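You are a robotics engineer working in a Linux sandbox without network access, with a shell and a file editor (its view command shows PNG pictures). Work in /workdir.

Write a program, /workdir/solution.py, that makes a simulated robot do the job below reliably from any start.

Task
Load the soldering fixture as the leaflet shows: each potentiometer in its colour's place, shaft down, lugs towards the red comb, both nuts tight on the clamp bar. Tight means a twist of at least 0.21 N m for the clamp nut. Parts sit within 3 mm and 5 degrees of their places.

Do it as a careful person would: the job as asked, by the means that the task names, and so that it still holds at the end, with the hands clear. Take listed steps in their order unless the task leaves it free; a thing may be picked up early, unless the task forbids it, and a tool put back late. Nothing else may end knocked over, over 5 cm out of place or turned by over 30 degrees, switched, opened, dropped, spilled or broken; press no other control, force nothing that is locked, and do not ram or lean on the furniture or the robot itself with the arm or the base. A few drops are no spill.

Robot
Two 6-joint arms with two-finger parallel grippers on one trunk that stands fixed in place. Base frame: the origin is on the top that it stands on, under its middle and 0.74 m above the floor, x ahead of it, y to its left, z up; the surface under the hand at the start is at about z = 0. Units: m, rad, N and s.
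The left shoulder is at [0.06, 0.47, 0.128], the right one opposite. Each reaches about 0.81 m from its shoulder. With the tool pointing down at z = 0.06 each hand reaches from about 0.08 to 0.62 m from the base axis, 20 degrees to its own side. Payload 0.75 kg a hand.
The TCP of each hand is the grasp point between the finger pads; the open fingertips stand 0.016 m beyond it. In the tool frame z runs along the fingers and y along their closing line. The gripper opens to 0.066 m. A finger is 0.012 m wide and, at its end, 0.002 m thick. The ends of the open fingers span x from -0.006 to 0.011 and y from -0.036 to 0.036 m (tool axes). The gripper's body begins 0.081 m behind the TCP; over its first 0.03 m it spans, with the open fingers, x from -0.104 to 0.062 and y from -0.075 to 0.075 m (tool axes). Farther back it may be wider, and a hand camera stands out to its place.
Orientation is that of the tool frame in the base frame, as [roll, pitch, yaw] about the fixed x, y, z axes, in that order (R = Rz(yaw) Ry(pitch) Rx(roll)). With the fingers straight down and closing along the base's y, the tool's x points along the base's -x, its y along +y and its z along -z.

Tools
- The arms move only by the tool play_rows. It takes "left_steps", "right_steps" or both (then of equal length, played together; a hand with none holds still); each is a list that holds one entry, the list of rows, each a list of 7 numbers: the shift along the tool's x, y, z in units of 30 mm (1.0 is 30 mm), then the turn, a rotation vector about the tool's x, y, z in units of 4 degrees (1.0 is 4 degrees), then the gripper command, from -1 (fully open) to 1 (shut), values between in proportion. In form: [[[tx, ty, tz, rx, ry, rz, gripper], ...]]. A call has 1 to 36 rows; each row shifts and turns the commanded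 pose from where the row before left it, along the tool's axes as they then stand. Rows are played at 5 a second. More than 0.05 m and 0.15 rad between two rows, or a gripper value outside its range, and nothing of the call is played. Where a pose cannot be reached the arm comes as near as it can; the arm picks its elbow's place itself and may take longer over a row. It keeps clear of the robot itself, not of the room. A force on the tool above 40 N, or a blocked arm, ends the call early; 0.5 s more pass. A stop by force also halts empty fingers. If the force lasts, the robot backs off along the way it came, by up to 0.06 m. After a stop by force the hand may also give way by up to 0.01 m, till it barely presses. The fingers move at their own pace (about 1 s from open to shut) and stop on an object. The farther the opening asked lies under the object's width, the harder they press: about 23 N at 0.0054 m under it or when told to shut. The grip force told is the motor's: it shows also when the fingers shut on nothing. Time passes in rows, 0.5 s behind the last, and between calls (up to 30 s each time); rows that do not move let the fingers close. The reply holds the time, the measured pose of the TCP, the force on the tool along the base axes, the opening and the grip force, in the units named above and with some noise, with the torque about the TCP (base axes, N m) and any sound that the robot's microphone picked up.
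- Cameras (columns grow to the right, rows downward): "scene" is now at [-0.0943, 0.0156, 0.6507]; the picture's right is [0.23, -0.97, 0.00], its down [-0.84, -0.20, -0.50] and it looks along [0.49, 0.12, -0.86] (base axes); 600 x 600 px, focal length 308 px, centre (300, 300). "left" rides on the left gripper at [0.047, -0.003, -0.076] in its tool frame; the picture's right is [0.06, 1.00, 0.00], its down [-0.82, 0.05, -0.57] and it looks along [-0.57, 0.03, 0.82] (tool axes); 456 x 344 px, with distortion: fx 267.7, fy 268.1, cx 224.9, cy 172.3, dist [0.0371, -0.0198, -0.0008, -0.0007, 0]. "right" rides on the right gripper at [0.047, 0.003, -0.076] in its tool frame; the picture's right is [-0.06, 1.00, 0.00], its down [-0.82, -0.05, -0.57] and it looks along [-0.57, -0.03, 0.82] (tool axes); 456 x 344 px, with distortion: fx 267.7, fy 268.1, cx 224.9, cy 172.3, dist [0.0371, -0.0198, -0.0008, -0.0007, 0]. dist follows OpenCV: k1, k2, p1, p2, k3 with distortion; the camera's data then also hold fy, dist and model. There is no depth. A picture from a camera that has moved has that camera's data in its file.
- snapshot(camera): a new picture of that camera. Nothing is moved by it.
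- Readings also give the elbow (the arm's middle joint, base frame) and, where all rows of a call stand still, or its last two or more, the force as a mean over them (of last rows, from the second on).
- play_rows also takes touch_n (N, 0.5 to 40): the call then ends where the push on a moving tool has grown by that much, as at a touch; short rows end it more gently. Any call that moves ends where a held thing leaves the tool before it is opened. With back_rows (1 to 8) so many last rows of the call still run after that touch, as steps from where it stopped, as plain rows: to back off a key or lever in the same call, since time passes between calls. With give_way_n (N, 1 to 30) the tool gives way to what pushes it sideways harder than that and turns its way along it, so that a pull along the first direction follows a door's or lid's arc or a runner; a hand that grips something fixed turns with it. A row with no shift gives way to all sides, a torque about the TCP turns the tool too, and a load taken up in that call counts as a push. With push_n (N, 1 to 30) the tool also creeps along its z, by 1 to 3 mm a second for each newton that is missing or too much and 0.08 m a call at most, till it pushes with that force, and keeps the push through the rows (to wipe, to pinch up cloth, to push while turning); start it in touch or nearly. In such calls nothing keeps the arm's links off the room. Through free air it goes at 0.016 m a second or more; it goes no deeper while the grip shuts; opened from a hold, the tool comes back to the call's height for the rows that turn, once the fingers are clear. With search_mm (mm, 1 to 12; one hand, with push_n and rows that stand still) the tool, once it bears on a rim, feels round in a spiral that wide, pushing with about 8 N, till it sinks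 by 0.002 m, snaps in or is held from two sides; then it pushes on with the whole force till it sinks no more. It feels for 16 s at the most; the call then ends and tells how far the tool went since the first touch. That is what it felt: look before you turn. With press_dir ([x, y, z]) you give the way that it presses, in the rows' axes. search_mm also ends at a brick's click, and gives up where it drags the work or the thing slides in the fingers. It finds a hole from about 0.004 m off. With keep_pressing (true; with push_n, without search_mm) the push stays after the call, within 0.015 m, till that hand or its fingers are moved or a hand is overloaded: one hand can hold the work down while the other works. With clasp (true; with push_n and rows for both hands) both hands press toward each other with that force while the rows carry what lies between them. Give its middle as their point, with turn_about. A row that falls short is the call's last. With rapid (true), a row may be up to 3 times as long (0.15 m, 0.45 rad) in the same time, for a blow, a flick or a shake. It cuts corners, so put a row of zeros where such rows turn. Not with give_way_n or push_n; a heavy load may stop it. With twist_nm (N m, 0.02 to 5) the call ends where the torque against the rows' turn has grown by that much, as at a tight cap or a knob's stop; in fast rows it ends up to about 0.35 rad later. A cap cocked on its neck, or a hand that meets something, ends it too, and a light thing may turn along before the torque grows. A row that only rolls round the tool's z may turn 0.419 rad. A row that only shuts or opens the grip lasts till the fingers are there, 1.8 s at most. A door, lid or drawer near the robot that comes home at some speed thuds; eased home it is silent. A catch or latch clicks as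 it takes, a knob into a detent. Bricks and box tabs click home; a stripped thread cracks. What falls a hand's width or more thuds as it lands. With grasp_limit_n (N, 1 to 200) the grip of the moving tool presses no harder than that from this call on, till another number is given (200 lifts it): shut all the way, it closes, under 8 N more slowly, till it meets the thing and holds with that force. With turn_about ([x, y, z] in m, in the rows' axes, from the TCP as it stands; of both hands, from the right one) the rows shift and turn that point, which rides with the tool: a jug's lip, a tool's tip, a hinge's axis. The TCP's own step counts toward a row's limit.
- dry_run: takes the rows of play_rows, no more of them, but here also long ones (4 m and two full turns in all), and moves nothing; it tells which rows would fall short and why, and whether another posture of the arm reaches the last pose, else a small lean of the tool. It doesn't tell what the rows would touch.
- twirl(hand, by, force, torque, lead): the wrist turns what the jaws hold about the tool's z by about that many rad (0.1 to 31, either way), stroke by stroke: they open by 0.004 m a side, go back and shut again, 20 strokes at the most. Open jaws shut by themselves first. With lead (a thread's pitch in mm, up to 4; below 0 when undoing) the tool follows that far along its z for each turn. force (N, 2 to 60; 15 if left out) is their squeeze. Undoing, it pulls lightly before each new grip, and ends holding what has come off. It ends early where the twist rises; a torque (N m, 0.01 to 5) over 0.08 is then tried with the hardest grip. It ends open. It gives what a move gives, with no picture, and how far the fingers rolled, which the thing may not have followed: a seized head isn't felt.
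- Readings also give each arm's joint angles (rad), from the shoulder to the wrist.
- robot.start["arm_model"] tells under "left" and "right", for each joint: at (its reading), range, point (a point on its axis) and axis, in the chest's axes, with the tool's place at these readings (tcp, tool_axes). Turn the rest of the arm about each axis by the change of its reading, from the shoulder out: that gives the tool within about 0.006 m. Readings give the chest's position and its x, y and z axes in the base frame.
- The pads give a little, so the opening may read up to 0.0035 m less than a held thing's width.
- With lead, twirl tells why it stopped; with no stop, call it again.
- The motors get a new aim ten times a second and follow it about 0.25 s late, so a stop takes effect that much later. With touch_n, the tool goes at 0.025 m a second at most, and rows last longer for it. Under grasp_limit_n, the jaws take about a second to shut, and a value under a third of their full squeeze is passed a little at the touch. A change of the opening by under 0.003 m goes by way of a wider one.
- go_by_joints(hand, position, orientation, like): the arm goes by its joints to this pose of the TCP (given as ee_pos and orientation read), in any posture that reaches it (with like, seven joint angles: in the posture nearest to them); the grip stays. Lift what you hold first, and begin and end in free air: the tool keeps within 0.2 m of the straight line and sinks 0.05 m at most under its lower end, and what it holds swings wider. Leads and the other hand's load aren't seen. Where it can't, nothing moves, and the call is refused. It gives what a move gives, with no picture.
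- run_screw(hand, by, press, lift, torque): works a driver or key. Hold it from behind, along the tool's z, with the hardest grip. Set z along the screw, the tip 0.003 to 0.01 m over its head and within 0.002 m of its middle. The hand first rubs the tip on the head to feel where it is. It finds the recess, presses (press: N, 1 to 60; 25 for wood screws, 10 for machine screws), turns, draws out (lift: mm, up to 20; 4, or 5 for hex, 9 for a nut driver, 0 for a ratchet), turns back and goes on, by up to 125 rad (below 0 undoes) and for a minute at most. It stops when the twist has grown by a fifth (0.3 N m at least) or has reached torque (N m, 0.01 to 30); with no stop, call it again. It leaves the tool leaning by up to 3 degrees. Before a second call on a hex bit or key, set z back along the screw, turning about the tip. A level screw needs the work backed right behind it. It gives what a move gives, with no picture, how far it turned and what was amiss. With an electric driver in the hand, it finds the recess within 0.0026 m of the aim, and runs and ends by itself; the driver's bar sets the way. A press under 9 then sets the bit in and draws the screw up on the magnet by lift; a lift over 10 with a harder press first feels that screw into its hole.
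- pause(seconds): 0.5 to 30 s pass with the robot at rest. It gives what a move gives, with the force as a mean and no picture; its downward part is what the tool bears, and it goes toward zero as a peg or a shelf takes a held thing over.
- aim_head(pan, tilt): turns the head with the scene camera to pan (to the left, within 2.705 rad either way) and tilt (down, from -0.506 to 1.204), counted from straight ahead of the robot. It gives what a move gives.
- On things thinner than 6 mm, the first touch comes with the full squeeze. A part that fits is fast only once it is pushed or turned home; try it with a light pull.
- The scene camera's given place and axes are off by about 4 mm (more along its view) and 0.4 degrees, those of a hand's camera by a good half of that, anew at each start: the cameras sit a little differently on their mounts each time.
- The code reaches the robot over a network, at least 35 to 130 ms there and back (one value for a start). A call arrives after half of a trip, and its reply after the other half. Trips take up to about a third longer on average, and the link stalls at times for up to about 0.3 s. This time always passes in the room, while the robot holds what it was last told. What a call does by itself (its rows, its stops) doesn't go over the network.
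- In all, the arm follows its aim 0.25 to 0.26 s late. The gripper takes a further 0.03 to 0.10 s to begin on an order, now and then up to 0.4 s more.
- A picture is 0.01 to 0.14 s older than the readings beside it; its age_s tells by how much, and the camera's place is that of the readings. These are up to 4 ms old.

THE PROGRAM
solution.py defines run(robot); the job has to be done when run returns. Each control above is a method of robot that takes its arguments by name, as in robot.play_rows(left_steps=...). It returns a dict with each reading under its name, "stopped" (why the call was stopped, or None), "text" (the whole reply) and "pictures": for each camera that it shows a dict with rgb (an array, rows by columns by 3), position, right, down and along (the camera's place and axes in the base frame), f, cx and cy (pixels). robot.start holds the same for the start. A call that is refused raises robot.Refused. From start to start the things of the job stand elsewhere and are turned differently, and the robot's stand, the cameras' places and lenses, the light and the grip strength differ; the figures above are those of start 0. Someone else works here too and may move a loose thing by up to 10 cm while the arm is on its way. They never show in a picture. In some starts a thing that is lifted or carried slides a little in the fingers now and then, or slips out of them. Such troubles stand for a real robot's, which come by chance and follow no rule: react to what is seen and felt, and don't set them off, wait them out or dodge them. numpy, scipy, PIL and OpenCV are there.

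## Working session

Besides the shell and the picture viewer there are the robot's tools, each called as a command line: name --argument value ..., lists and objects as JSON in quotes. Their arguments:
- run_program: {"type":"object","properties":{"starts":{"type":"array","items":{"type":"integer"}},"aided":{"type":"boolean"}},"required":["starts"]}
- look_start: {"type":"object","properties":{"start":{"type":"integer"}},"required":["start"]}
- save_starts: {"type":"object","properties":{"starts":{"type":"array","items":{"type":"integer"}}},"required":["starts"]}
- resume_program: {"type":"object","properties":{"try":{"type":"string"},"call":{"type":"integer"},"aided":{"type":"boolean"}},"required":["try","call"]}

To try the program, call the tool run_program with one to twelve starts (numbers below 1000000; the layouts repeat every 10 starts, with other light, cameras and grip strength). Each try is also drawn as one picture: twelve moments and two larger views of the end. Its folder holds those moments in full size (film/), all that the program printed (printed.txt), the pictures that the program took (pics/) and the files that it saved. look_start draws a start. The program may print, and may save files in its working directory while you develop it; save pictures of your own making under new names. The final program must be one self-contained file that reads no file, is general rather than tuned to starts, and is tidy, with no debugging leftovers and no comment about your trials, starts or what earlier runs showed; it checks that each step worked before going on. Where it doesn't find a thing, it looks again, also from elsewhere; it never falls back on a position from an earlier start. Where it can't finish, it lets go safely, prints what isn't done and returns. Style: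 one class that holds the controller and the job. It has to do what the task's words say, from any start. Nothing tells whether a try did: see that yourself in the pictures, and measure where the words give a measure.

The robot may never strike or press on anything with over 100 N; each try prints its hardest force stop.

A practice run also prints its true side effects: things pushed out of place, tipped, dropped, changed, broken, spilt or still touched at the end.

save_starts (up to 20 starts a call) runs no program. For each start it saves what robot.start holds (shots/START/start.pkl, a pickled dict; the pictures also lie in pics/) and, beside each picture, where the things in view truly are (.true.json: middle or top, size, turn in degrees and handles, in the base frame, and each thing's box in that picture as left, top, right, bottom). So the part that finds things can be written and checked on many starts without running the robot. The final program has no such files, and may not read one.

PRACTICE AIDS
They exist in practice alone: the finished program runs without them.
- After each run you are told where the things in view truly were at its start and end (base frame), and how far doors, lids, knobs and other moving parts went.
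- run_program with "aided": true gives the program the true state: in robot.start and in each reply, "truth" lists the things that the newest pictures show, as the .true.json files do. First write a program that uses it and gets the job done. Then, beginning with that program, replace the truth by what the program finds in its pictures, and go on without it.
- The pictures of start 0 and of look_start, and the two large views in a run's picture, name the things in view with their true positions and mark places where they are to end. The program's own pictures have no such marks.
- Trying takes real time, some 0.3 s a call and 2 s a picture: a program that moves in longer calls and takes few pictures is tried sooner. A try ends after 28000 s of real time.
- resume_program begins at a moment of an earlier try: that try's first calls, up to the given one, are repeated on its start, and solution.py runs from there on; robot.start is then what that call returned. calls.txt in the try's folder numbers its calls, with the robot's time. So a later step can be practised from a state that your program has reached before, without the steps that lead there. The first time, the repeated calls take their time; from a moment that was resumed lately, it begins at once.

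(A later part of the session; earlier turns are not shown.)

```bash
cd /workdir; cat src/60_job.py
```

```text
    # ------------------------------------------------------------------ the job

    @staticmethod
    def steps():
        """The leaflet's steps: the part, what it sits on and how, the height at which it enters, the tool's most lean."""
        def step(label, kind, base, place, rise, yaws=(0,), lean=30):
            seats = [frame(np.multiply(place, MM), (0, 0, yaw * DEG)) for yaw in yaws]
            return SimpleNamespace(label=label, kind=kind, base=base, seats=seats, rise=rise * MM, lean=lean,
                                   part=None, seat=None, turned=0, done=False)
        clamp_seat, stud = NEST_TOP + POT_TOP - SHAFT, STUD_TOP - PLATE_TOP
        nut_seat = clamp_seat + CLAMP_TOP
        listed = [step("the nest bar", "nest", "plate", (0, 0, PLATE_TOP), stud),
                  step("the comb", "comb", "plate", (0, PIN_Y, PLATE_TOP), PIN_TOP - PLATE_TOP, (0, 180))]
        listed += [step(f"the {colour} potentiometer for place {k + 1}", colour, "nest", (x, 0, NEST_TOP - SHAFT), SHAFT, lean=50)
                   for colour in COLOURS for k, x in enumerate(PLACES_X) if PLACE_COLOURS[k] == colour]
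        listed.append(step("the clamp bar", "clamp", "nest", (0, 0, clamp_seat), stud - clamp_seat, (0, 180)))
        left, right = (step(f"the {side} nut", "nut", "nest", (-s * STUD_X, 0, nut_seat), stud - nut_seat, range(0, 360, 90), 0)
                       for side, s in SIDE.items())
        return listed + [left, right, SimpleNamespace(label="tightening the nuts", kind="twist", nuts=(right, left), done=False)]

    def open_step(self):
        return next((step for step in self.todo if not step.done), None)

    def find_fixture(self):
        """Finds the fixture and all about it, if need be with the arms out of the way and the head turned."""
        start = self.note(self.robot.start)
        for hand in SIDE:
            self.fit_fingers(self.make_view(hand, start["pictures"][hand]))
        view = self.make_view("scene", start["pictures"]["scene"])
        gazes = [(0.25, 0.85), (-0.15, 1.05), (0.65, 1.05), (0.25, 1.05)]
        while not self.find_block(view, "plate"):
            if not gazes:
                raise RuntimeError("the fixture's plate is not in sight")
            self.park_both()
            pan, tilt = gazes.pop()
            self.note(self.robot.aim_head(pan=pan, tilt=tilt))
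            view = self.view("scene")
        self.put("plate", "plate", self.pose("plate"), [0] * 6)
        self.find_leaflet(view)
        self.find_block(view, "rack")
        self.park_both()
        self.survey()

    def loose(self, *kinds):
        return [name for name in self.named(*kinds) if not self.things[name].seated]

    def tries(self, name):
        """How often a part has been gone for where it lies."""
        return sum(np.linalg.norm(place - self.pose(name)[:2, 3]) < 0.03 for place in self.tried)

    def choose(self, kind):
        """The loose part of a kind to take next: one that lies on the fixture, else one little tried and near."""
        if not self.loose(kind):
            self.seek(kind)
        name = min(self.loose(kind), key=lambda name: (self.tries(name) - 2 * self.on_fixture(name),
                                                       np.linalg.norm((self.pose(name) - self.tool("left"))[:2, 3])))
        self.tried.append(self.pose(name)[:2, 3])
        return name

    def fetch(self, step):
        """Takes up a part for a step, by way of the table if it must be turned over or handed across."""
        name = None
        for _ in range(10):
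            if name not in self.things:
                name = self.choose(step.kind)
            if name in self.unexamined():
                self.examine(name)
            if move := self.plan(name, step):
                self.carry_out(name, move)
                if move.seat is not None:
                    return name, move.seat
            elif not (other := self.blocker(name, step)):
                self.grab(name)
            elif other in self.unexamined():
                self.examine(other)
            elif self.things[other].kind == step.kind and not self.tries(other):
                name = other
            else:
                self.move_aside(other)
        raise RuntimeError(f"{step.label} does not come to hand")

    def adopt(self, step):
        """Takes a loose part that a close look shows to sit on this step's seat as loaded."""
        for name in self.loose(step.kind):
            if name in self.things and (name in BARS or self.on_fixture(name)):
                if name in self.unexamined():
                    self.examine(name)
                for seat in step.seats:
                    if self.sits(name, step, seat):
                        self.note_seated(name, step, seat)
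                        return True
        return False

    def load(self, step):
        """Does one step, or what is left of it."""
        if not step.part and not self.loose(step.kind):
            self.seek(step.kind)
        if step.kind == "nut" and step.part:
            self.visit_nut(step)
        elif step.kind == "nut" or not self.adopt(step):
            self.clear_fixture(step)
            name, seat = self.fetch(step)
            self.insert(name, step, seat)
            if step.kind == "nut":
                self.start_nut(name, step)
                self.grip("left", self.wide(name))
            else:
                self.seat(name, step, seat)
        if step.kind == "nut":
            self.run_down(step)
        step.done = True

    def inspect(self, *kinds):
        """The steps of these kinds whose parts, seen from close by along the fixture, do not sit right."""
        steps, best = [step for step in self.todo if step.kind in kinds], Counter()
        for step in steps:
            self.note_seated(step.part, step, step.seat)
        self.park("right")
        for x in (-95, 0, 95):
            self.face("left", apply(self.pose("plate"), (x * MM, 0, 0.04)), 0.16, (0, -30, 30, -60), skip=list(self.things))
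            best |= self.look([self.view("left")])
        return [step for step in steps if best[step.part] < self.MATCH or not self.sits(step.part, step, step.seat)]

    def on_fixture(self, name):
        x, y, _ = apply(inverse(self.pose("plate")) @ self.pose(name), self.shapes[self.things[name].kind].cloud).T / MM
        return np.any((np.abs(x) < 158) & (-76 < y) & (y < 22))

    def clear_fixture(self, step):
        """Takes loose parts that have come to lie on the fixture to the table, the highest first, but for those that
        this step uses. Before the clamp bar covers the potentiometers, it checks them all."""
        for name in sorted(self.loose(*set(WIDTH) - ({step.kind} - {"clamp"})), key=lambda name: -self.pose(name)[2, 3]):
            if name in self.things and self.on_fixture(name):
                self.move_aside(name)
        if step.kind == "clamp" and (wrong := self.inspect(*COLOURS)):
            for each in wrong:
                self.unseat(each)
            raise RuntimeError(f"{wrong[0].label} does not sit right")

    def free_hand(self, hand):
        """After a trouble: opens an empty hand, sets down what a hand still holds, and lifts it clear."""
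        arm, name = self.arms[hand], self.load_of(hand)
        if name and arm.opening < 5 * MM:
            self.forget(name)
        elif name:
            self.set_aside(name)
        if arm.grip > 0.99:
            self.grip(hand, max(arm.opening + 0.008, 0.025))
        if (low := 0.11 - self.tool(hand)[2, 3]) > 0:
            self.lift(hand, low)

    def recover(self):
        """Frees both hands and looks over the bench anew."""
        self.note(self.robot.pause(seconds=1))
        for hand in SIDE:
            self.free_hand(hand)
        self.park_both()
        self.survey()

    def advance(self):
        """Does the next thing that is open."""
        step = self.open_step()
        if self.uncalibrated:
            self.calibrate(self.uncalibrated[0])
            self.uncalibrated.pop(0)
        elif step.kind == "twist":
            self.tighten_both(step.nuts)
            step.done = True
        else:
            self.load(step)

    def work(self):
        """The whole job. A trouble is met by freeing the hands, looking again and going on from what is found."""
        troubles, upset = defaultdict(list), False
        self.find_fixture()
        while self.open_step() and len(self.setbacks) < 10:
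            try:
                if upset:
                    self.recover()
                upset = False
                self.advance()
            except (RuntimeError, self.robot.Refused) as trouble:
                print("trouble:", trouble)
                troubles[sum(step.done for step in self.todo)].append(self.goal)
                upset = True
            self.setbacks = troubles[sum(step.done for step in self.todo)]
        if not self.open_step():
            for step in self.inspect("clamp", "nut"):
                step.done = False

    def finish(self):
        """Leaves the hands empty and clear, and tells what is not done."""
        for action, hand in product((self.free_hand, self.park), ("right", "left")):
            try:
                action(hand)
            except (RuntimeError, self.robot.Refused) as trouble:
                print("trouble:", trouble)
        undone = dict.fromkeys(step.label for step in self.todo if not step.done)
        print("Not done: " + ", ".join(undone) if undone else "The fixture is loaded and both nuts are tight.")


def run(robot):
    loader = FixtureLoader(robot)
    try:
        loader.work()
    except (RuntimeError, robot.Refused) as trouble:
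        print("trouble:", trouble)
    loader.finish()
```

run_program --starts '[81,82,83,84,85,86,87,88,89,90]'

```text
start 81: the program ran to its end; ended at 1041 s after 671 calls; force stops 0; side effects: none; picture: runs/052_start81/film.png
truly, at the start (base frame, m): nest bar middle [0.224, -0.045, 0.013], turned 4.0 degrees; clamp bar middle [0.252, -0.11, 0.007], turned 0.0 degrees; lead comb middle [0.315, -0.159, 0.014], turned -4.0 degrees; green potentiometer middle [0.193, 0.241, 0.016], turned -79.0 degrees; green potentiometer middle [0.412, 0.235, 0.016], turned -93.0 degrees; blue potentiometer middle [0.292, 0.531, 0.016], turned 51.0 degrees; green potentiometer middle [0.197, 0.316, 0.016], turned 99.0 degrees; blue potentiometer middle [0.348, 0.576, 0.016], turned -82.0 degrees; blue potentiometer middle [0.154, 0.377, 0.016], turned 43.0 degrees; green potentiometer middle [0.199, 0.165, 0.016], turned -40.0 degrees; blue potentiometer middle [0.377, 0.332, 0.016], turned -28.0 degrees; clamp nut middle [0.375, 0.018, 0.008], turned -26.0 degrees; clamp nut middle [0.364, 0.128, 0.008], turned 135.0 degrees; potentiometer rack middle [0.288, 0.455, 0.012], turned -90.0 degrees; thumb nut middle [0.403, -0.418, 0.008], turned 90.0 degrees; thumb nut middle [0.338, -0.418, 0.008], turned 90.0 degrees
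truly, at the end (base frame, m): nest bar middle [0.299, 0.18, 0.025], turned -90.0 degrees; clamp bar middle [0.299, 0.18, 0.053], turned -90.0 degrees; lead comb middle [0.233, 0.179, 0.026], turned -90.0 degrees; green potentiometer middle [0.293, 0.257, 0.03], turned -90.0 degrees; green potentiometer middle [0.293, 0.102, 0.03], turned -90.0 degrees; blue potentiometer middle [0.293, 0.133, 0.03], turned -90.0 degrees; green potentiometer middle [0.293, 0.195, 0.03], turned -90.0 degrees; blue potentiometer middle [0.293, 0.071, 0.03], turned -90.0 degrees; blue potentiometer middle [0.293, 0.164, 0.03], turned -90.0 degrees; green potentiometer middle [0.293, 0.288, 0.03], turned -90.0 degrees; blue potentiometer middle [0.293, 0.226, 0.03], turned -90.0 degrees; clamp nut middle [0.298, 0.038, 0.067], turned 162.0 degrees; clamp nut middle [0.298, 0.322, 0.067], turned -135.0 degrees; potentiometer rack middle [0.288, 0.455, 0.012], turned -90.0 degrees; spacer middle [0.273, -0.418, 0.017], turned 90.0 degrees; thumb nut middle [0.338, -0.418, 0.008], turned 90.0 degrees
The fixture is loaded and both nuts are tight.

start 82: the program ran to its end; ended at 1263 s after 774 calls; force stops 0; side effects: none; picture: runs/052_start82/film.png
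truly, at the start (base frame, m): nest bar middle [0.404, -0.125, 0.013], turned 0.0 degrees; clamp bar middle [0.349, -0.182, 0.007], turned -5.0 degrees; lead comb middle [0.34, -0.265, 0.014], turned 169.0 degrees; green potentiometer middle [0.335, 0.329, 0.016], turned -86.0 degrees; green potentiometer middle [0.198, 0.544, 0.016], turned -38.0 degrees; blue potentiometer middle [0.44, 0.184, 0.016], turned 149.0 degrees; green potentiometer middle [0.451, 0.461, 0.016], turned 59.0 degrees; blue potentiometer middle [0.162, 0.268, 0.016], turned 48.0 degrees; blue potentiometer middle [0.092, 0.336, 0.016], turned 16.0 degrees; green potentiometer middle [0.19, 0.143, 0.016], turned -56.0 degrees; blue potentiometer middle [0.43, 0.312, 0.016], turned 55.0 degrees; clamp nut middle [0.327, -0.067, 0.008], turned -106.0 degrees; clamp nut middle [0.395, 0.019, 0.008], turned -21.0 degrees; thumb nut middle [0.403, -0.468, 0.008], turned 90.0 degrees; thumb nut middle [0.338, -0.468, 0.008], turned 90.0 degrees; spacer middle [0.273, -0.468, 0.017], turned 90.0 degrees
truly, at the end (base frame, m): nest bar middle [0.298, 0.13, 0.025], turned -90.0 degrees; clamp bar middle [0.299, 0.13, 0.053], turned 90.0 degrees; lead comb middle [0.233, 0.13, 0.026], turned 90.0 degrees; green potentiometer middle [0.293, 0.053, 0.03], turned -90.0 degrees; blue potentiometer middle [0.293, 0.021, 0.03], turned -90.0 degrees; blue potentiometer middle [0.292, 0.083, 0.03], turned -90.0 degrees; clamp nut middle [0.298, -0.012, 0.067], turned -96.0 degrees; clamp nut middle [0.298, 0.272, 0.067], turned 158.0 degrees; dimmer board middle [0.308, -0.365, 0.029], turned 0.0 degrees; potentiometer rack middle [0.288, 0.405, 0.012], turned -90.0 degrees; spacer middle [0.273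, -0.468, 0.017], turned 90.0 degrees; thumb nut middle [0.338, -0.468, 0.008], turned 90.0 degrees; thumb nut middle [0.403, -0.468, 0.008], turned 90.0 degrees; spacer middle [0.208, -0.468, 0.017], turned 90.0 degrees; eyelet box middle [0.558, -0.373, 0.028], turned -94.0 degrees; diode box middle [0.553, 0.528, 0.021], turned -92.0 degrees
trouble: a green part was not where it had been seen
trouble: the green potentiometer for place 1 does not sit right
The fixture is loaded and both nuts are tight.

start 83: the program ran to its end; ended at 2436 s after 1253 calls; force stops 0; side effects: none; picture: runs/052_start83/film.png
truly, at the start (base frame, m): nest bar middle [0.194, -0.091, 0.013], turned -179.0 degrees; clamp bar middle [0.132, -0.176, 0.007], turned -3.0 degrees; lead comb middle [0.291, -0.245, 0.014], turned 3.0 degrees; green potentiometer middle [0.552, 0.407, 0.016], turned 24.0 degrees; green potentiometer middle [0.308, 0.35, 0.02], turned 99.0 degrees; blue potentiometer middle [0.129, 0.078, 0.016], turned -98.0 degrees; green potentiometer middle [0.357, 0.516, 0.016], turned 78.0 degrees; blue potentiometer middle [0.381, 0.218, 0.016], turned -108.0 degrees; blue potentiometer middle [0.28, 0.299, 0.02], turned -148.0 degrees; green potentiometer middle [0.342, 0.291, 0.016], turned -17.0 degrees; blue potentiometer middle [0.133, 0.307, 0.016], turned 105.0 degrees; clamp nut middle [0.419, 0.29, 0.008], turned 19.0 degrees; clamp nut middle [0.399, -0.055, 0.008], turned 60.0 degrees; thumb nut middle [0.403, -0.468, 0.008], turned 90.0 degrees; thumb nut middle [0.338, -0.468, 0.008], turned 90.0 degrees; spacer middle [0.273, -0.468, 0.017], turned 90.0 degrees
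truly, at the end (base frame, m): nest bar middle [0.299, 0.13, 0.025], turned -90.0 degrees; clamp bar middle [0.299, 0.129, 0.053], turned 90.0 degrees; lead comb middle [0.233, 0.13, 0.026], turned 90.0 degrees; green potentiometer middle [0.293, 0.053, 0.03], turned -90.0 degrees; blue potentiometer middle [0.293, 0.083, 0.03], turned -90.0 degrees; green potentiometer middle [0.293, 0.208, 0.03], turned -89.0 degrees; blue potentiometer middle [0.293, 0.022, 0.03], turned -90.0 degrees; clamp nut middle [0.298, 0.272, 0.067], turned 111.0 degrees; clamp nut middle [0.298, -0.012, 0.067], turned 76.0 degrees; dimmer board middle [0.308, -0.365, 0.029], turned 0.0 degrees; potentiometer rack middle [0.288, 0.405, 0.012], turned -90.0 degrees; spacer middle [0.273, -0.468, 0.017], turned 90.0 degrees; thumb nut middle [0.338, -0.468, 0.008], turned 90.0 degrees; thumb nut middle [0.403, -0.468, 0.008], turned 90.0 degrees; spacer middle [0.208, -0.468, 0.017], turned 90.0 degrees; eyelet box middle [0.558, -0.373, 0.028], turned -94.0 degrees
trouble: the left arm stopped: stopped in row 25 (left hand): the held thing left the tool; the commanded pose is now the measured one
trouble: the green part has shifted in the fingers
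trouble: the green part has shifted in the fingers
trouble: the green part has shifted in the fingers
trouble: the green part has shifted in the fingers
trouble: the left arm stopped: stopped in row 27 (left hand): the held thing left the tool; the commanded pose is now the measured one
trouble: a green part was not where it had been seen
trouble: a green part was not where it had been seen
trouble: a blue part was not where it had been seen
trouble: the left arm stopped: stopped in row 25 (left hand): the held thing left the tool; the commanded pose is now the measured one
trouble: no hand can get at a blue potentiometer
trouble: no hand can get at a blue potentiometer
trouble: no hand can get at a blue potentiometer
trouble: no hand can get at a blue potentiometer
trouble: no hand can get at a blue potentiometer
The fixture is loaded and both nuts are tight.

start 84: the program ran to its end; ended at 1164 s after 704 calls; force stops 0; side effects: none; picture: runs/052_start84/film.png
truly, at the start (base frame, m): nest bar middle [0.339, -0.12, 0.013], turned 2.0 degrees; clamp bar middle [0.272, -0.066, 0.007], turned 2.0 degrees; lead comb middle [0.306, -0.244, 0.014], turned 12.0 degrees; green potentiometer middle [0.344, 0.346, 0.016], turned -176.0 degrees; green potentiometer middle [0.191, 0.301, 0.016], turned 46.0 degrees; blue potentiometer middle [0.255, 0.105, 0.016], turned 8.0 degrees; green potentiometer middle [0.439, 0.493, 0.016], turned 122.0 degrees; blue potentiometer middle [0.323, 0.327, 0.016], turned -72.0 degrees; blue potentiometer middle [0.445, 0.282, 0.016], turned -66.0 degrees; green potentiometer middle [0.432, 0.229, 0.016], turned -100.0 degrees; blue potentiometer middle [0.472, 0.125, 0.016], turned -5.0 degrees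; clamp nut middle [0.423, 0.097, 0.008], turned 33.0 degrees; clamp nut middle [0.17, 0.2, 0.008], turned -111.0 degrees; thumb nut middle [0.388, -0.468, 0.008], turned 90.0 degrees; spacer middle [0.323, -0.468, 0.017], turned 90.0 degrees; thumb nut middle [0.453, -0.468, 0.008], turned 90.0 degrees
truly, at the end (base frame, m): nest bar middle [0.349, 0.13, 0.025], turned -90.0 degrees; clamp bar middle [0.349, 0.13, 0.053], turned -90.0 degrees; lead comb middle [0.283, 0.13, 0.026], turned -90.0 degrees; green potentiometer middle [0.343, 0.053, 0.03], turned -90.0 degrees; blue potentiometer middle [0.343, 0.022, 0.03], turned -90.0 degrees; blue potentiometer middle [0.342, 0.084, 0.03], turned -90.0 degrees; clamp nut middle [0.348, 0.272, 0.067], turned -152.0 degrees; clamp nut middle [0.348, -0.012, 0.067], turned 85.0 degrees; potentiometer rack middle [0.285, 0.447, 0.012], turned -70.0 degrees; spacer middle [0.323, -0.468, 0.017], turned 90.0 degrees; dimmer board middle [0.358, -0.365, 0.029], turned 0.0 degrees; spacer middle [0.258, -0.468, 0.017], turned 90.0 degrees; thumb nut middle [0.388, -0.468, 0.008], turned 90.0 degrees; thumb nut middle [0.453, -0.468, 0.008], turned 90.0 degrees; dimmer case middle [0.293, -0.66, 0.032], turned -90.0 degrees; dimmer panel middle [0.448, -0.66, 0.024], turned -90.0 degrees
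The fixture is loaded and both nuts are tight.

start 85: the program ran to its end; ended at 1261 s after 786 calls; force stops 0; side effects: none; picture: runs/052_start85/film.png
truly, at the start (base frame, m): nest bar middle [0.321, -0.101, 0.013], turned -3.0 degrees; clamp bar middle [0.33, -0.146, 0.007], turned -180.0 degrees; lead comb middle [0.36, -0.234, 0.014], turned 24.0 degrees; green potentiometer middle [0.179, 0.236, 0.016], turned -158.0 degrees; green potentiometer middle [0.341, 0.518, 0.016], turned -62.0 degrees; blue potentiometer middle [0.448, 0.172, 0.016], turned 20.0 degrees; green potentiometer middle [0.349, 0.308, 0.016], turned 143.0 degrees; blue potentiometer middle [0.173, 0.3, 0.016], turned -22.0 degrees; blue potentiometer middle [0.476, 0.366, 0.016], turned 170.0 degrees; green potentiometer middle [0.387, 0.034, 0.016], turned -58.0 degrees; blue potentiometer middle [0.399, 0.113, 0.016], turned -57.0 degrees; clamp nut middle [0.168, 0.129, 0.008], turned -9.0 degrees; clamp nut middle [0.471, 0.062, 0.008], turned -13.0 degrees; potentiometer rack middle [0.338, 0.405, 0.012], turned -90.0 degrees; fixture leaflet middle [0.626, 0.146, 0.133], turned -91.0 degrees; dimmer board middle [0.358, -0.365, 0.029], turned 0.0 degrees
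truly, at the end (base frame, m): nest bar middle [0.348, 0.129, 0.025], turned -90.0 degrees; clamp bar middle [0.349, 0.13, 0.053], turned 90.0 degrees; lead comb middle [0.283, 0.13, 0.026], turned -90.0 degrees; green potentiometer middle [0.342, 0.238, 0.03], turned -90.0 degrees; green potentiometer middle [0.343, 0.052, 0.03], turned -90.0 degrees; green potentiometer middle [0.342, 0.145, 0.03], turned -90.0 degrees; blue potentiometer middle [0.342, 0.083, 0.03], turned -90.0 degrees; blue potentiometer middle [0.342, 0.021, 0.03], turned -90.0 degrees; blue potentiometer middle [0.342, 0.176, 0.03], turned -90.0 degrees; clamp nut middle [0.348, -0.012, 0.067], turned 140.0 degrees; clamp nut middle [0.348, 0.272, 0.067], turned 151.0 degrees; potentiometer rack middle [0.338, 0.405, 0.012], turned -90.0 degrees; spacer middle [0.323, -0.468, 0.017], turned 90.0 degrees; dimmer board middle [0.358, -0.365, 0.029], turned 0.0 degrees; spacer middle [0.258, -0.468, 0.017], turned 90.0 degrees; thumb nut middle [0.388, -0.468, 0.008], turned 90.0 degrees
trouble: the blue part has been moved
The fixture is loaded and both nuts are tight.

start 86: the program ran to its end; ended at 1146 s after 722 calls; force stops 0; side effects: none; picture: runs/052_start86/film.png
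truly, at the start (base frame, m): nest bar middle [0.308, -0.072, 0.013], turned 7.0 degrees; clamp bar middle [0.323, -0.139, 0.007], turned 2.0 degrees; lead comb middle [0.287, -0.215, 0.014], turned -1.0 degrees; green potentiometer middle [0.451, 0.31, 0.016], turned 15.0 degrees; green potentiometer middle [0.097, 0.157, 0.016], turned 153.0 degrees; blue potentiometer middle [0.167, 0.332, 0.016], turned -28.0 degrees; green potentiometer middle [0.441, 0.019, 0.016], turned 0.0 degrees; blue potentiometer middle [0.504, 0.413, 0.016], turned -91.0 degrees; blue potentiometer middle [0.396, 0.321, 0.016], turned 41.0 degrees; green potentiometer middle [0.447, 0.199, 0.016], turned 35.0 degrees; blue potentiometer middle [0.242, 0.496, 0.016], turned 176.0 degrees; clamp nut middle [0.433, 0.094, 0.008], turned -96.0 degrees; clamp nut middle [0.198, 0.16, 0.008], turned 136.0 degrees; potentiometer rack middle [0.338, 0.405, 0.012], turned -90.0 degrees; fixture leaflet middle [0.598, 0.134, 0.133], turned -87.0 degrees; dimmer board middle [0.358, -0.365, 0.029], turned 0.0 degrees
truly, at the end (base frame, m): nest bar middle [0.349, 0.129, 0.025], turned -90.0 degrees; clamp bar middle [0.349, 0.13, 0.053], turned 90.0 degrees; lead comb middle [0.283, 0.13, 0.026], turned -90.0 degrees; green potentiometer middle [0.342, 0.207, 0.03], turned -91.0 degrees; green potentiometer middle [0.343, 0.052, 0.03], turned -90.0 degrees; blue potentiometer middle [0.342, 0.114, 0.03], turned -90.0 degrees; green potentiometer middle [0.343, 0.145, 0.03], turned -90.0 degrees; blue potentiometer middle [0.343, 0.083, 0.03], turned -90.0 degrees; blue potentiometer middle [0.343, 0.176, 0.03], turned -90.0 degrees; blue potentiometer middle [0.343, 0.021, 0.03], turned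 -90.0 degrees; clamp nut middle [0.348, 0.272, 0.067], turned 83.0 degrees; clamp nut middle [0.348, -0.012, 0.067], turned -55.0 degrees; potentiometer rack middle [0.338, 0.405, 0.012], turned -90.0 degrees; dimmer board middle [0.358, -0.365, 0.029], turned 0.0 degrees; spacer middle [0.323, -0.468, 0.017], turned 90.0 degrees; spacer middle [0.258, -0.468, 0.017], turned 90.0 degrees
The fixture is loaded and both nuts are tight.

start 87: the program ran to its end; ended at 1499 s after 934 calls; force stops 1, the hardest at 40 N; side effects: none; picture: runs/052_start87/film.png
truly, at the start (base frame, m): nest bar middle [0.306, -0.049, 0.013], turned -6.0 degrees; clamp bar middle [0.36, -0.114, 0.007], turned -2.0 degrees; lead comb middle [0.367, -0.156, 0.014], turned 1.0 degrees; green potentiometer middle [0.437, 0.322, 0.016], turned 146.0 degrees; green potentiometer middle [0.193, 0.469, 0.016], turned -24.0 degrees; blue potentiometer middle [0.492, 0.278, 0.016], turned 9.0 degrees; green potentiometer middle [0.227, 0.565, 0.016], turned 143.0 degrees; blue potentiometer middle [0.462, 0.448, 0.016], turned 77.0 degrees; blue potentiometer middle [0.47, 0.191, 0.016], turned -147.0 degrees; green potentiometer middle [0.166, 0.33, 0.016], turned 102.0 degrees; blue potentiometer middle [0.507, 0.511, 0.016], turned 135.0 degrees; clamp nut middle [0.15, 0.171, 0.008], turned 57.0 degrees; clamp nut middle [0.365, -0.223, 0.008], turned 153.0 degrees; thumb nut middle [0.388, -0.418, 0.008], turned 90.0 degrees; spacer middle [0.323, -0.418, 0.017], turned 90.0 degrees; thumb nut middle [0.453, -0.418, 0.008], turned 90.0 degrees
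truly, at the end (base frame, m): nest bar middle [0.349, 0.18, 0.025], turned -90.0 degrees; clamp bar middle [0.349, 0.179, 0.053], turned 90.0 degrees; lead comb middle [0.283, 0.18, 0.026], turned -90.0 degrees; blue potentiometer middle [0.343, 0.164, 0.03], turned -90.0 degrees; green potentiometer middle [0.343, 0.102, 0.03], turned -90.0 degrees; blue potentiometer middle [0.343, 0.133, 0.03], turned -90.0 degrees; blue potentiometer middle [0.343, 0.071, 0.03], turned -90.0 degrees; clamp nut middle [0.348, 0.038, 0.067], turned 98.0 degrees; clamp nut middle [0.348, 0.322, 0.067], turned -131.0 degrees; spacer middle [0.323, -0.418, 0.017], turned 90.0 degrees; potentiometer rack middle [0.338, 0.455, 0.012], turned -90.0 degrees; spacer middle [0.258, -0.418, 0.017], turned 90.0 degrees; thumb nut middle [0.388, -0.418, 0.008], turned 90.0 degrees; dimmer board middle [0.358, -0.315, 0.029], turned 0.0 degrees; thumb nut middle [0.453, -0.418, 0.008], turned 90.0 degrees; dimmer case middle [0.293, -0.61, 0.032], turned -90.0 degrees
trouble: the right arm stopped: stopped in row 9 (right hand): the held thing left the tool; the commanded pose is now the measured one
trouble: no hand can move the comb part
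trouble: the clamp part has been moved
trouble: the left nut has slid off the wrist's axis
trouble: the left arm stopped: stopped in row 7 (left hand): the force on the tool passed its limit at 40 N (the readings are from after the stop); the commanded pose is now the measured one
trouble: the left arm stopped: stopped in row 1 (left hand): the held thing left the tool; the commanded pose is now the measured one
The fixture is loaded and both nuts are tight.

start 88: the program ran to its end; ended at 1253 s after 768 calls; force stops 0; side effects: none; picture: runs/052_start88/film.png
truly, at the start (base frame, m): nest bar middle [0.263, -0.116, 0.013], turned -1.0 degrees; clamp bar middle [0.293, -0.173, 0.007], turned 4.0 degrees; lead comb middle [0.341, -0.227, 0.014], turned -178.0 degrees; green potentiometer middle [0.1, 0.209, 0.016], turned -79.0 degrees; green potentiometer middle [0.316, 0.497, 0.016], turned 124.0 degrees; blue potentiometer middle [0.416, 0.293, 0.016], turned 110.0 degrees; blue potentiometer middle [0.175, 0.152, 0.016], turned -172.0 degrees; blue potentiometer middle [0.435, 0.429, 0.016], turned 26.0 degrees; green potentiometer middle [0.367, 0.313, 0.016], turned -60.0 degrees; blue potentiometer middle [0.414, 0.038, 0.016], turned -50.0 degrees; clamp nut middle [0.156, 0.296, 0.008], turned 12.0 degrees; clamp nut middle [0.159, 0.001, 0.008], turned 83.0 degrees; thumb nut middle [0.403, -0.468, 0.008], turned 90.0 degrees; thumb nut middle [0.338, -0.468, 0.008], turned 90.0 degrees; spacer middle [0.273, -0.468, 0.017], turned 90.0 degrees; dimmer board middle [0.308, -0.365, 0.029], turned 0.0 degrees
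truly, at the end (base frame, m): nest bar middle [0.298, 0.129, 0.025], turned -90.0 degrees; clamp bar middle [0.299, 0.129, 0.053], turned -90.0 degrees; lead comb middle [0.233, 0.13, 0.026], turned 90.0 degrees; green potentiometer middle [0.292, 0.052, 0.03], turned -90.0 degrees; blue potentiometer middle [0.292, 0.083, 0.03], turned -90.0 degrees; blue potentiometer middle [0.292, 0.021, 0.03], turned -90.0 degrees; clamp nut middle [0.298, -0.012, 0.067], turned -88.0 degrees; clamp nut middle [0.298, 0.272, 0.067], turned -97.0 degrees; dimmer board middle [0.308, -0.365, 0.029], turned 0.0 degrees; potentiometer rack middle [0.288, 0.405, 0.012], turned -90.0 degrees; spacer middle [0.273, -0.468, 0.017], turned 90.0 degrees; thumb nut middle [0.338, -0.468, 0.008], turned 90.0 degrees; thumb nut middle [0.403, -0.468, 0.008], turned 90.0 degrees; spacer middle [0.208, -0.468, 0.017], turned 90.0 degrees; eyelet box middle [0.558, -0.373, 0.028], turned -94.0 degrees; diode box middle [0.553, 0.528, 0.021], turned -92.0 degrees
The fixture is loaded and both nuts are tight.

start 89: the program ran to its end; ended at 1188 s after 768 calls; force stops 0; side effects: none; picture: runs/052_start89/film.png
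truly, at the start (base frame, m): nest bar middle [0.259, -0.085, 0.013], turned -12.0 degrees; clamp bar middle [0.244, -0.18, 0.007], turned -8.0 degrees; lead comb middle [0.285, -0.262, 0.014], turned -2.0 degrees; green potentiometer middle [0.254, 0.522, 0.016], turned 112.0 degrees; green potentiometer middle [0.556, 0.381, 0.016], turned -153.0 degrees; blue potentiometer middle [0.417, 0.258, 0.016], turned -105.0 degrees; green potentiometer middle [0.4, 0.188, 0.016], turned 15.0 degrees; blue potentiometer middle [0.31, 0.472, 0.016], turned -8.0 degrees; blue potentiometer middle [0.164, 0.118, 0.016], turned 121.0 degrees; green potentiometer middle [0.409, 0.496, 0.016], turned 20.0 degrees; blue potentiometer middle [0.461, 0.257, 0.016], turned -18.0 degrees; clamp nut middle [0.455, 0.322, 0.008], turned -88.0 degrees; clamp nut middle [0.472, 0.104, 0.008], turned -176.0 degrees; thumb nut middle [0.388, -0.468, 0.008], turned 90.0 degrees; spacer middle [0.323, -0.468, 0.017], turned 90.0 degrees; thumb nut middle [0.453, -0.468, 0.008], turned 90.0 degrees
truly, at the end (base frame, m): nest bar middle [0.348, 0.13, 0.025], turned -90.0 degrees; clamp bar middle [0.349, 0.13, 0.053], turned -90.0 degrees; lead comb middle [0.283, 0.13, 0.026], turned 90.0 degrees; green potentiometer middle [0.342, 0.052, 0.03], turned -90.0 degrees; green potentiometer middle [0.343, 0.207, 0.03], turned -90.0 degrees; blue potentiometer middle [0.342, 0.021, 0.03], turned -90.0 degrees; blue potentiometer middle [0.342, 0.083, 0.03], turned -90.0 degrees; blue potentiometer middle [0.343, 0.176, 0.03], turned -90.0 degrees; green potentiometer middle [0.342, 0.145, 0.03], turned -90.0 degrees; blue potentiometer middle [0.342, 0.114, 0.03], turned -90.0 degrees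; clamp nut middle [0.348, -0.012, 0.067], turned 95.0 degrees; clamp nut middle [0.348, 0.272, 0.067], turned -83.0 degrees; potentiometer rack middle [0.338, 0.405, 0.012], turned -90.0 degrees; dimmer board middle [0.358, -0.365, 0.029], turned 0.0 degrees; spacer middle [0.323, -0.468, 0.017], turned 90.0 degrees; spacer middle [0.258, -0.468, 0.017], turned 90.0 degrees
trouble: the nest part has been moved
The fixture is loaded and both nuts are tight.

start 90: the program ran to its end; ended at 413 s after 204 calls; force stops 0; side effects: none; picture: runs/052_start90/film.png
truly, at the start (base frame, m): nest bar middle [0.205, -0.105, 0.013], turned -4.0 degrees; clamp bar middle [0.225, -0.197, 0.007], turned 13.0 degrees; lead comb middle [0.294, -0.278, 0.014], turned -177.0 degrees; green potentiometer middle [0.141, 0.342, 0.016], turned 21.0 degrees; green potentiometer middle [0.395, 0.313, 0.016], turned 61.0 degrees; blue potentiometer middle [0.352, 0.523, 0.016], turned 94.0 degrees; green potentiometer middle [0.389, 0.175, 0.016], turned 38.0 degrees; blue potentiometer middle [0.44, 0.332, 0.016], turned -13.0 degrees; blue potentiometer middle [0.343, 0.28, 0.016], turned 44.0 degrees; green potentiometer middle [0.247, 0.542, 0.016], turned 86.0 degrees; blue potentiometer middle [0.157, 0.233, 0.016], turned -151.0 degrees; clamp nut middle [0.138, 0.082, 0.008], turned 68.0 degrees; clamp nut middle [0.377, 0.122, 0.008], turned 94.0 degrees; thumb nut middle [0.403, -0.468, 0.008], turned 90.0 degrees; thumb nut middle [0.338, -0.468, 0.008], turned 90.0 degrees; spacer middle [0.273, -0.468, 0.017], turned 90.0 degrees
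truly, at the end (base frame, m): nest bar middle [0.298, 0.13, 0.025], turned -90.0 degrees; clamp bar middle [0.225, -0.197, 0.007], turned 13.0 degrees; lead comb middle [0.294, -0.278, 0.014], turned -177.0 degrees; green potentiometer middle [0.141, 0.342, 0.016], turned 21.0 degrees; green potentiometer middle [0.395, 0.313, 0.016], turned 61.0 degrees; blue potentiometer middle [0.352, 0.523, 0.016], turned 94.0 degrees; green potentiometer middle [0.389, 0.175, 0.016], turned 38.0 degrees; blue potentiometer middle [0.44, 0.332, 0.016], turned -13.0 degrees; blue potentiometer middle [0.343, 0.28, 0.016], turned 44.0 degrees; green potentiometer middle [0.247, 0.542, 0.016], turned 86.0 degrees; blue potentiometer middle [0.157, 0.233, 0.016], turned -151.0 degrees; clamp nut middle [0.138, 0.082, 0.008], turned 68.0 degrees; clamp nut middle [0.377, 0.122, 0.008], turned 94.0 degrees; potentiometer rack middle [0.288, 0.405, 0.012], turned -90.0 degrees; dimmer board middle [0.308, -0.365, 0.029], turned 0.0 degrees; spacer middle [0.273, -0.468, 0.017], turned 90.0 degrees
trouble: the right arm stopped: stopped in row 9 (right hand): the held thing left the tool; the commanded pose is now the measured one
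trouble: a blue part was not where it had been seen
trouble: a blue part was not where it had been seen
trouble: a blue part was not where it had been seen
trouble: a blue part was not where it had been seen
trouble: a blue part was not where it had been seen
trouble: a blue part was not where it had been seen
trouble: a blue part was not where it had been seen
trouble: a blue part was not where it had been seen
trouble: a blue part was not where it had been seen
trouble: a blue part was not where it had been seen
Not done: the comb, the green potentiometer for place 1, the green potentiometer for place 2, the green potentiometer for place 4, the green potentiometer for place 7, the blue potentiometer for place 3, the blue potentiometer for place 5, the blue potentiometer for place 6, the blue potentiometer for place 8, the clamp bar, the left nut, the right nut, tightening the nuts
```

```bash
cd /workdir; cp solution.py final_052.py; cat tile2.py; sed -n 85,205p runs/052_start90/calls.txt | cut -c1-90 | awk '{printf "%s | ", $0} END {print ""}' | cut -c1-5000
```

```text
import sys,cv2,numpy as np
# tile2.py cols run:call[:camera] ...  raw pictures by call number
import pickle,functools
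@functools.lru_cache(1)
def lg(run): return pickle.load(open(f'runs/{run}/log.pkl','rb'))[1]
cols=int(sys.argv[1]);ims=[]
for a in sys.argv[2:]:
    run,c=a.split(':');run=run.replace('_','_start');p=lg(run)[int(c)-1][2]['pictures'];p=next(iter(p.values()))
    im=cv2.resize((255*(p['rgb']/255)**0.7).astype(np.uint8)[...,::-1],(456,344),interpolation=cv2.INTER_AREA);cv2.putText(im,a,(5,15),0,0.5,(0,255,255),1);ims.append(im)
while len(ims)%cols: ims.append(ims[0]*0)
cv2.imwrite('tmp.jpg',np.vstack([np.hstack(ims[i:i+cols]) for i in range(0,len(ims),cols)]))
85 180.3 s snapshot | 86 180.4 s snapshot | 87 180.4 s snapshot | 88 182.8 s play_rows | 89 182.9 s snapshot | 90 182.9 s snapshot | 91 183.0 s snapshot | 92 184.1 s play_rows | 93 184.9 s play_rows | 94 185.9 s play_rows | 95 186.9 s play_rows | 96 187.8 s play_rows | 97 189.8 s play_rows | 98 189.9 s snapshot | 99 189.9 s snapshot | 100 190.0 s snapshot | 101 192.1 s play_rows | 102 193.1 s play_rows | 103 193.2 s snapshot | 104 193.2 s snapshot | 105 193.3 s snapshot | 106 194.6 s play_rows | 107 195.6 s play_rows | 108 196.4 s play_rows | 109 197.3 s play_rows | 110 198.3 s play_rows | 111 200.3 s play_rows | 112 202.1 s play_rows | 113 203.2 s play_rows | 114 203.2 s snapshot | 115 203.3 s snapshot | 116 203.3 s snapshot | 117 204.5 s play_rows | 118 205.3 s play_rows | 119 206.0 s play_rows | 120 206.8 s play_rows | 121 208.8 s play_rows | 122 208.8 s snapshot | 123 208.9 s snapshot | 124 209.0 s snapshot | 125 212.7 s play_rows | 126 214.5 s play_rows | 127 216.5 s play_rows | 128 216.7 s snapshot | 129 224.5 s play_rows | 130 227.7 s play_rows | 131 229.3 s play_rows | 132 229.3 s snapshot | 133 231.0 s pause | 134 232.6 s play_rows | 135 237.6 s play_rows | 136 237.7 s snapshot | 137 244.0 s play_rows | 138 244.1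 s snapshot | 139 251.3 s play_rows | 140 251.4 s snapshot | 141 253.2 s pause | 142 254.6 s play_rows | 143 259.7 s play_rows | 144 259.7 s snapshot | 145 266.4 s play_rows | 146 266.4 s snapshot | 147 271.6 s play_rows | 148 271.7 s snapshot | 149 273.4 s pause | 150 275.0 s play_rows | 151 279.4 s play_rows | 152 279.4 s snapshot | 153 287.8 s play_rows | 154 287.9 s snapshot | 155 289.6 s pause | 156 291.0 s play_rows | 157 294.0 s play_rows | 158 294.1 s snapshot | 159 300.3 s play_rows | 160 300.4 s snapshot | 161 303.4 s play_rows | 162 303.4 s snapshot | 163 305.1 s pause | 164 306.7 s play_rows | 165 310.7 s play_rows | 166 310.8 s snapshot | 167 317.2 s play_rows | 168 317.2 s snapshot | 169 322.3 s play_rows | 170 322.4 s snapshot | 171 324.2 s pause | 172 325.8 s play_rows | 173 330.0 s play_rows | 174 330.1 s snapshot | 175 336.5 s play_rows | 176 336.6 s snapshot | 177 345.1 s play_rows | 178 345.1 s snapshot | 179 346.9 s pause | 180 348.2 s play_rows | 181 356.1 s play_rows | 182 358.3 s play_rows | 183 358.3 s snapshot | 184 364.7 s play_rows | 185 364.7 s snapshot | 186 368.9 s play_rows | 187 369.0 s snapshot | 188 370.8 s pause | 189 371.5 s play_rows | 190 375.4 s play_rows | 191 375.4 s snapshot | 192 382.0 s play_rows | 193 382.1 s snapshot | 194 385.1 s play_rows | 195 385.2 s snapshot | 196 386.9 s pause | 197 388.5 s play_rows | 198 392.5 s play_rows | 199 392.6 s snapshot | 200 399.0 s play_rows | 201 399.1 s snapshot | 202 405.8 s play_rows | 203 405.8 s snapshot | 204 412.6 s play_rows | 
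```

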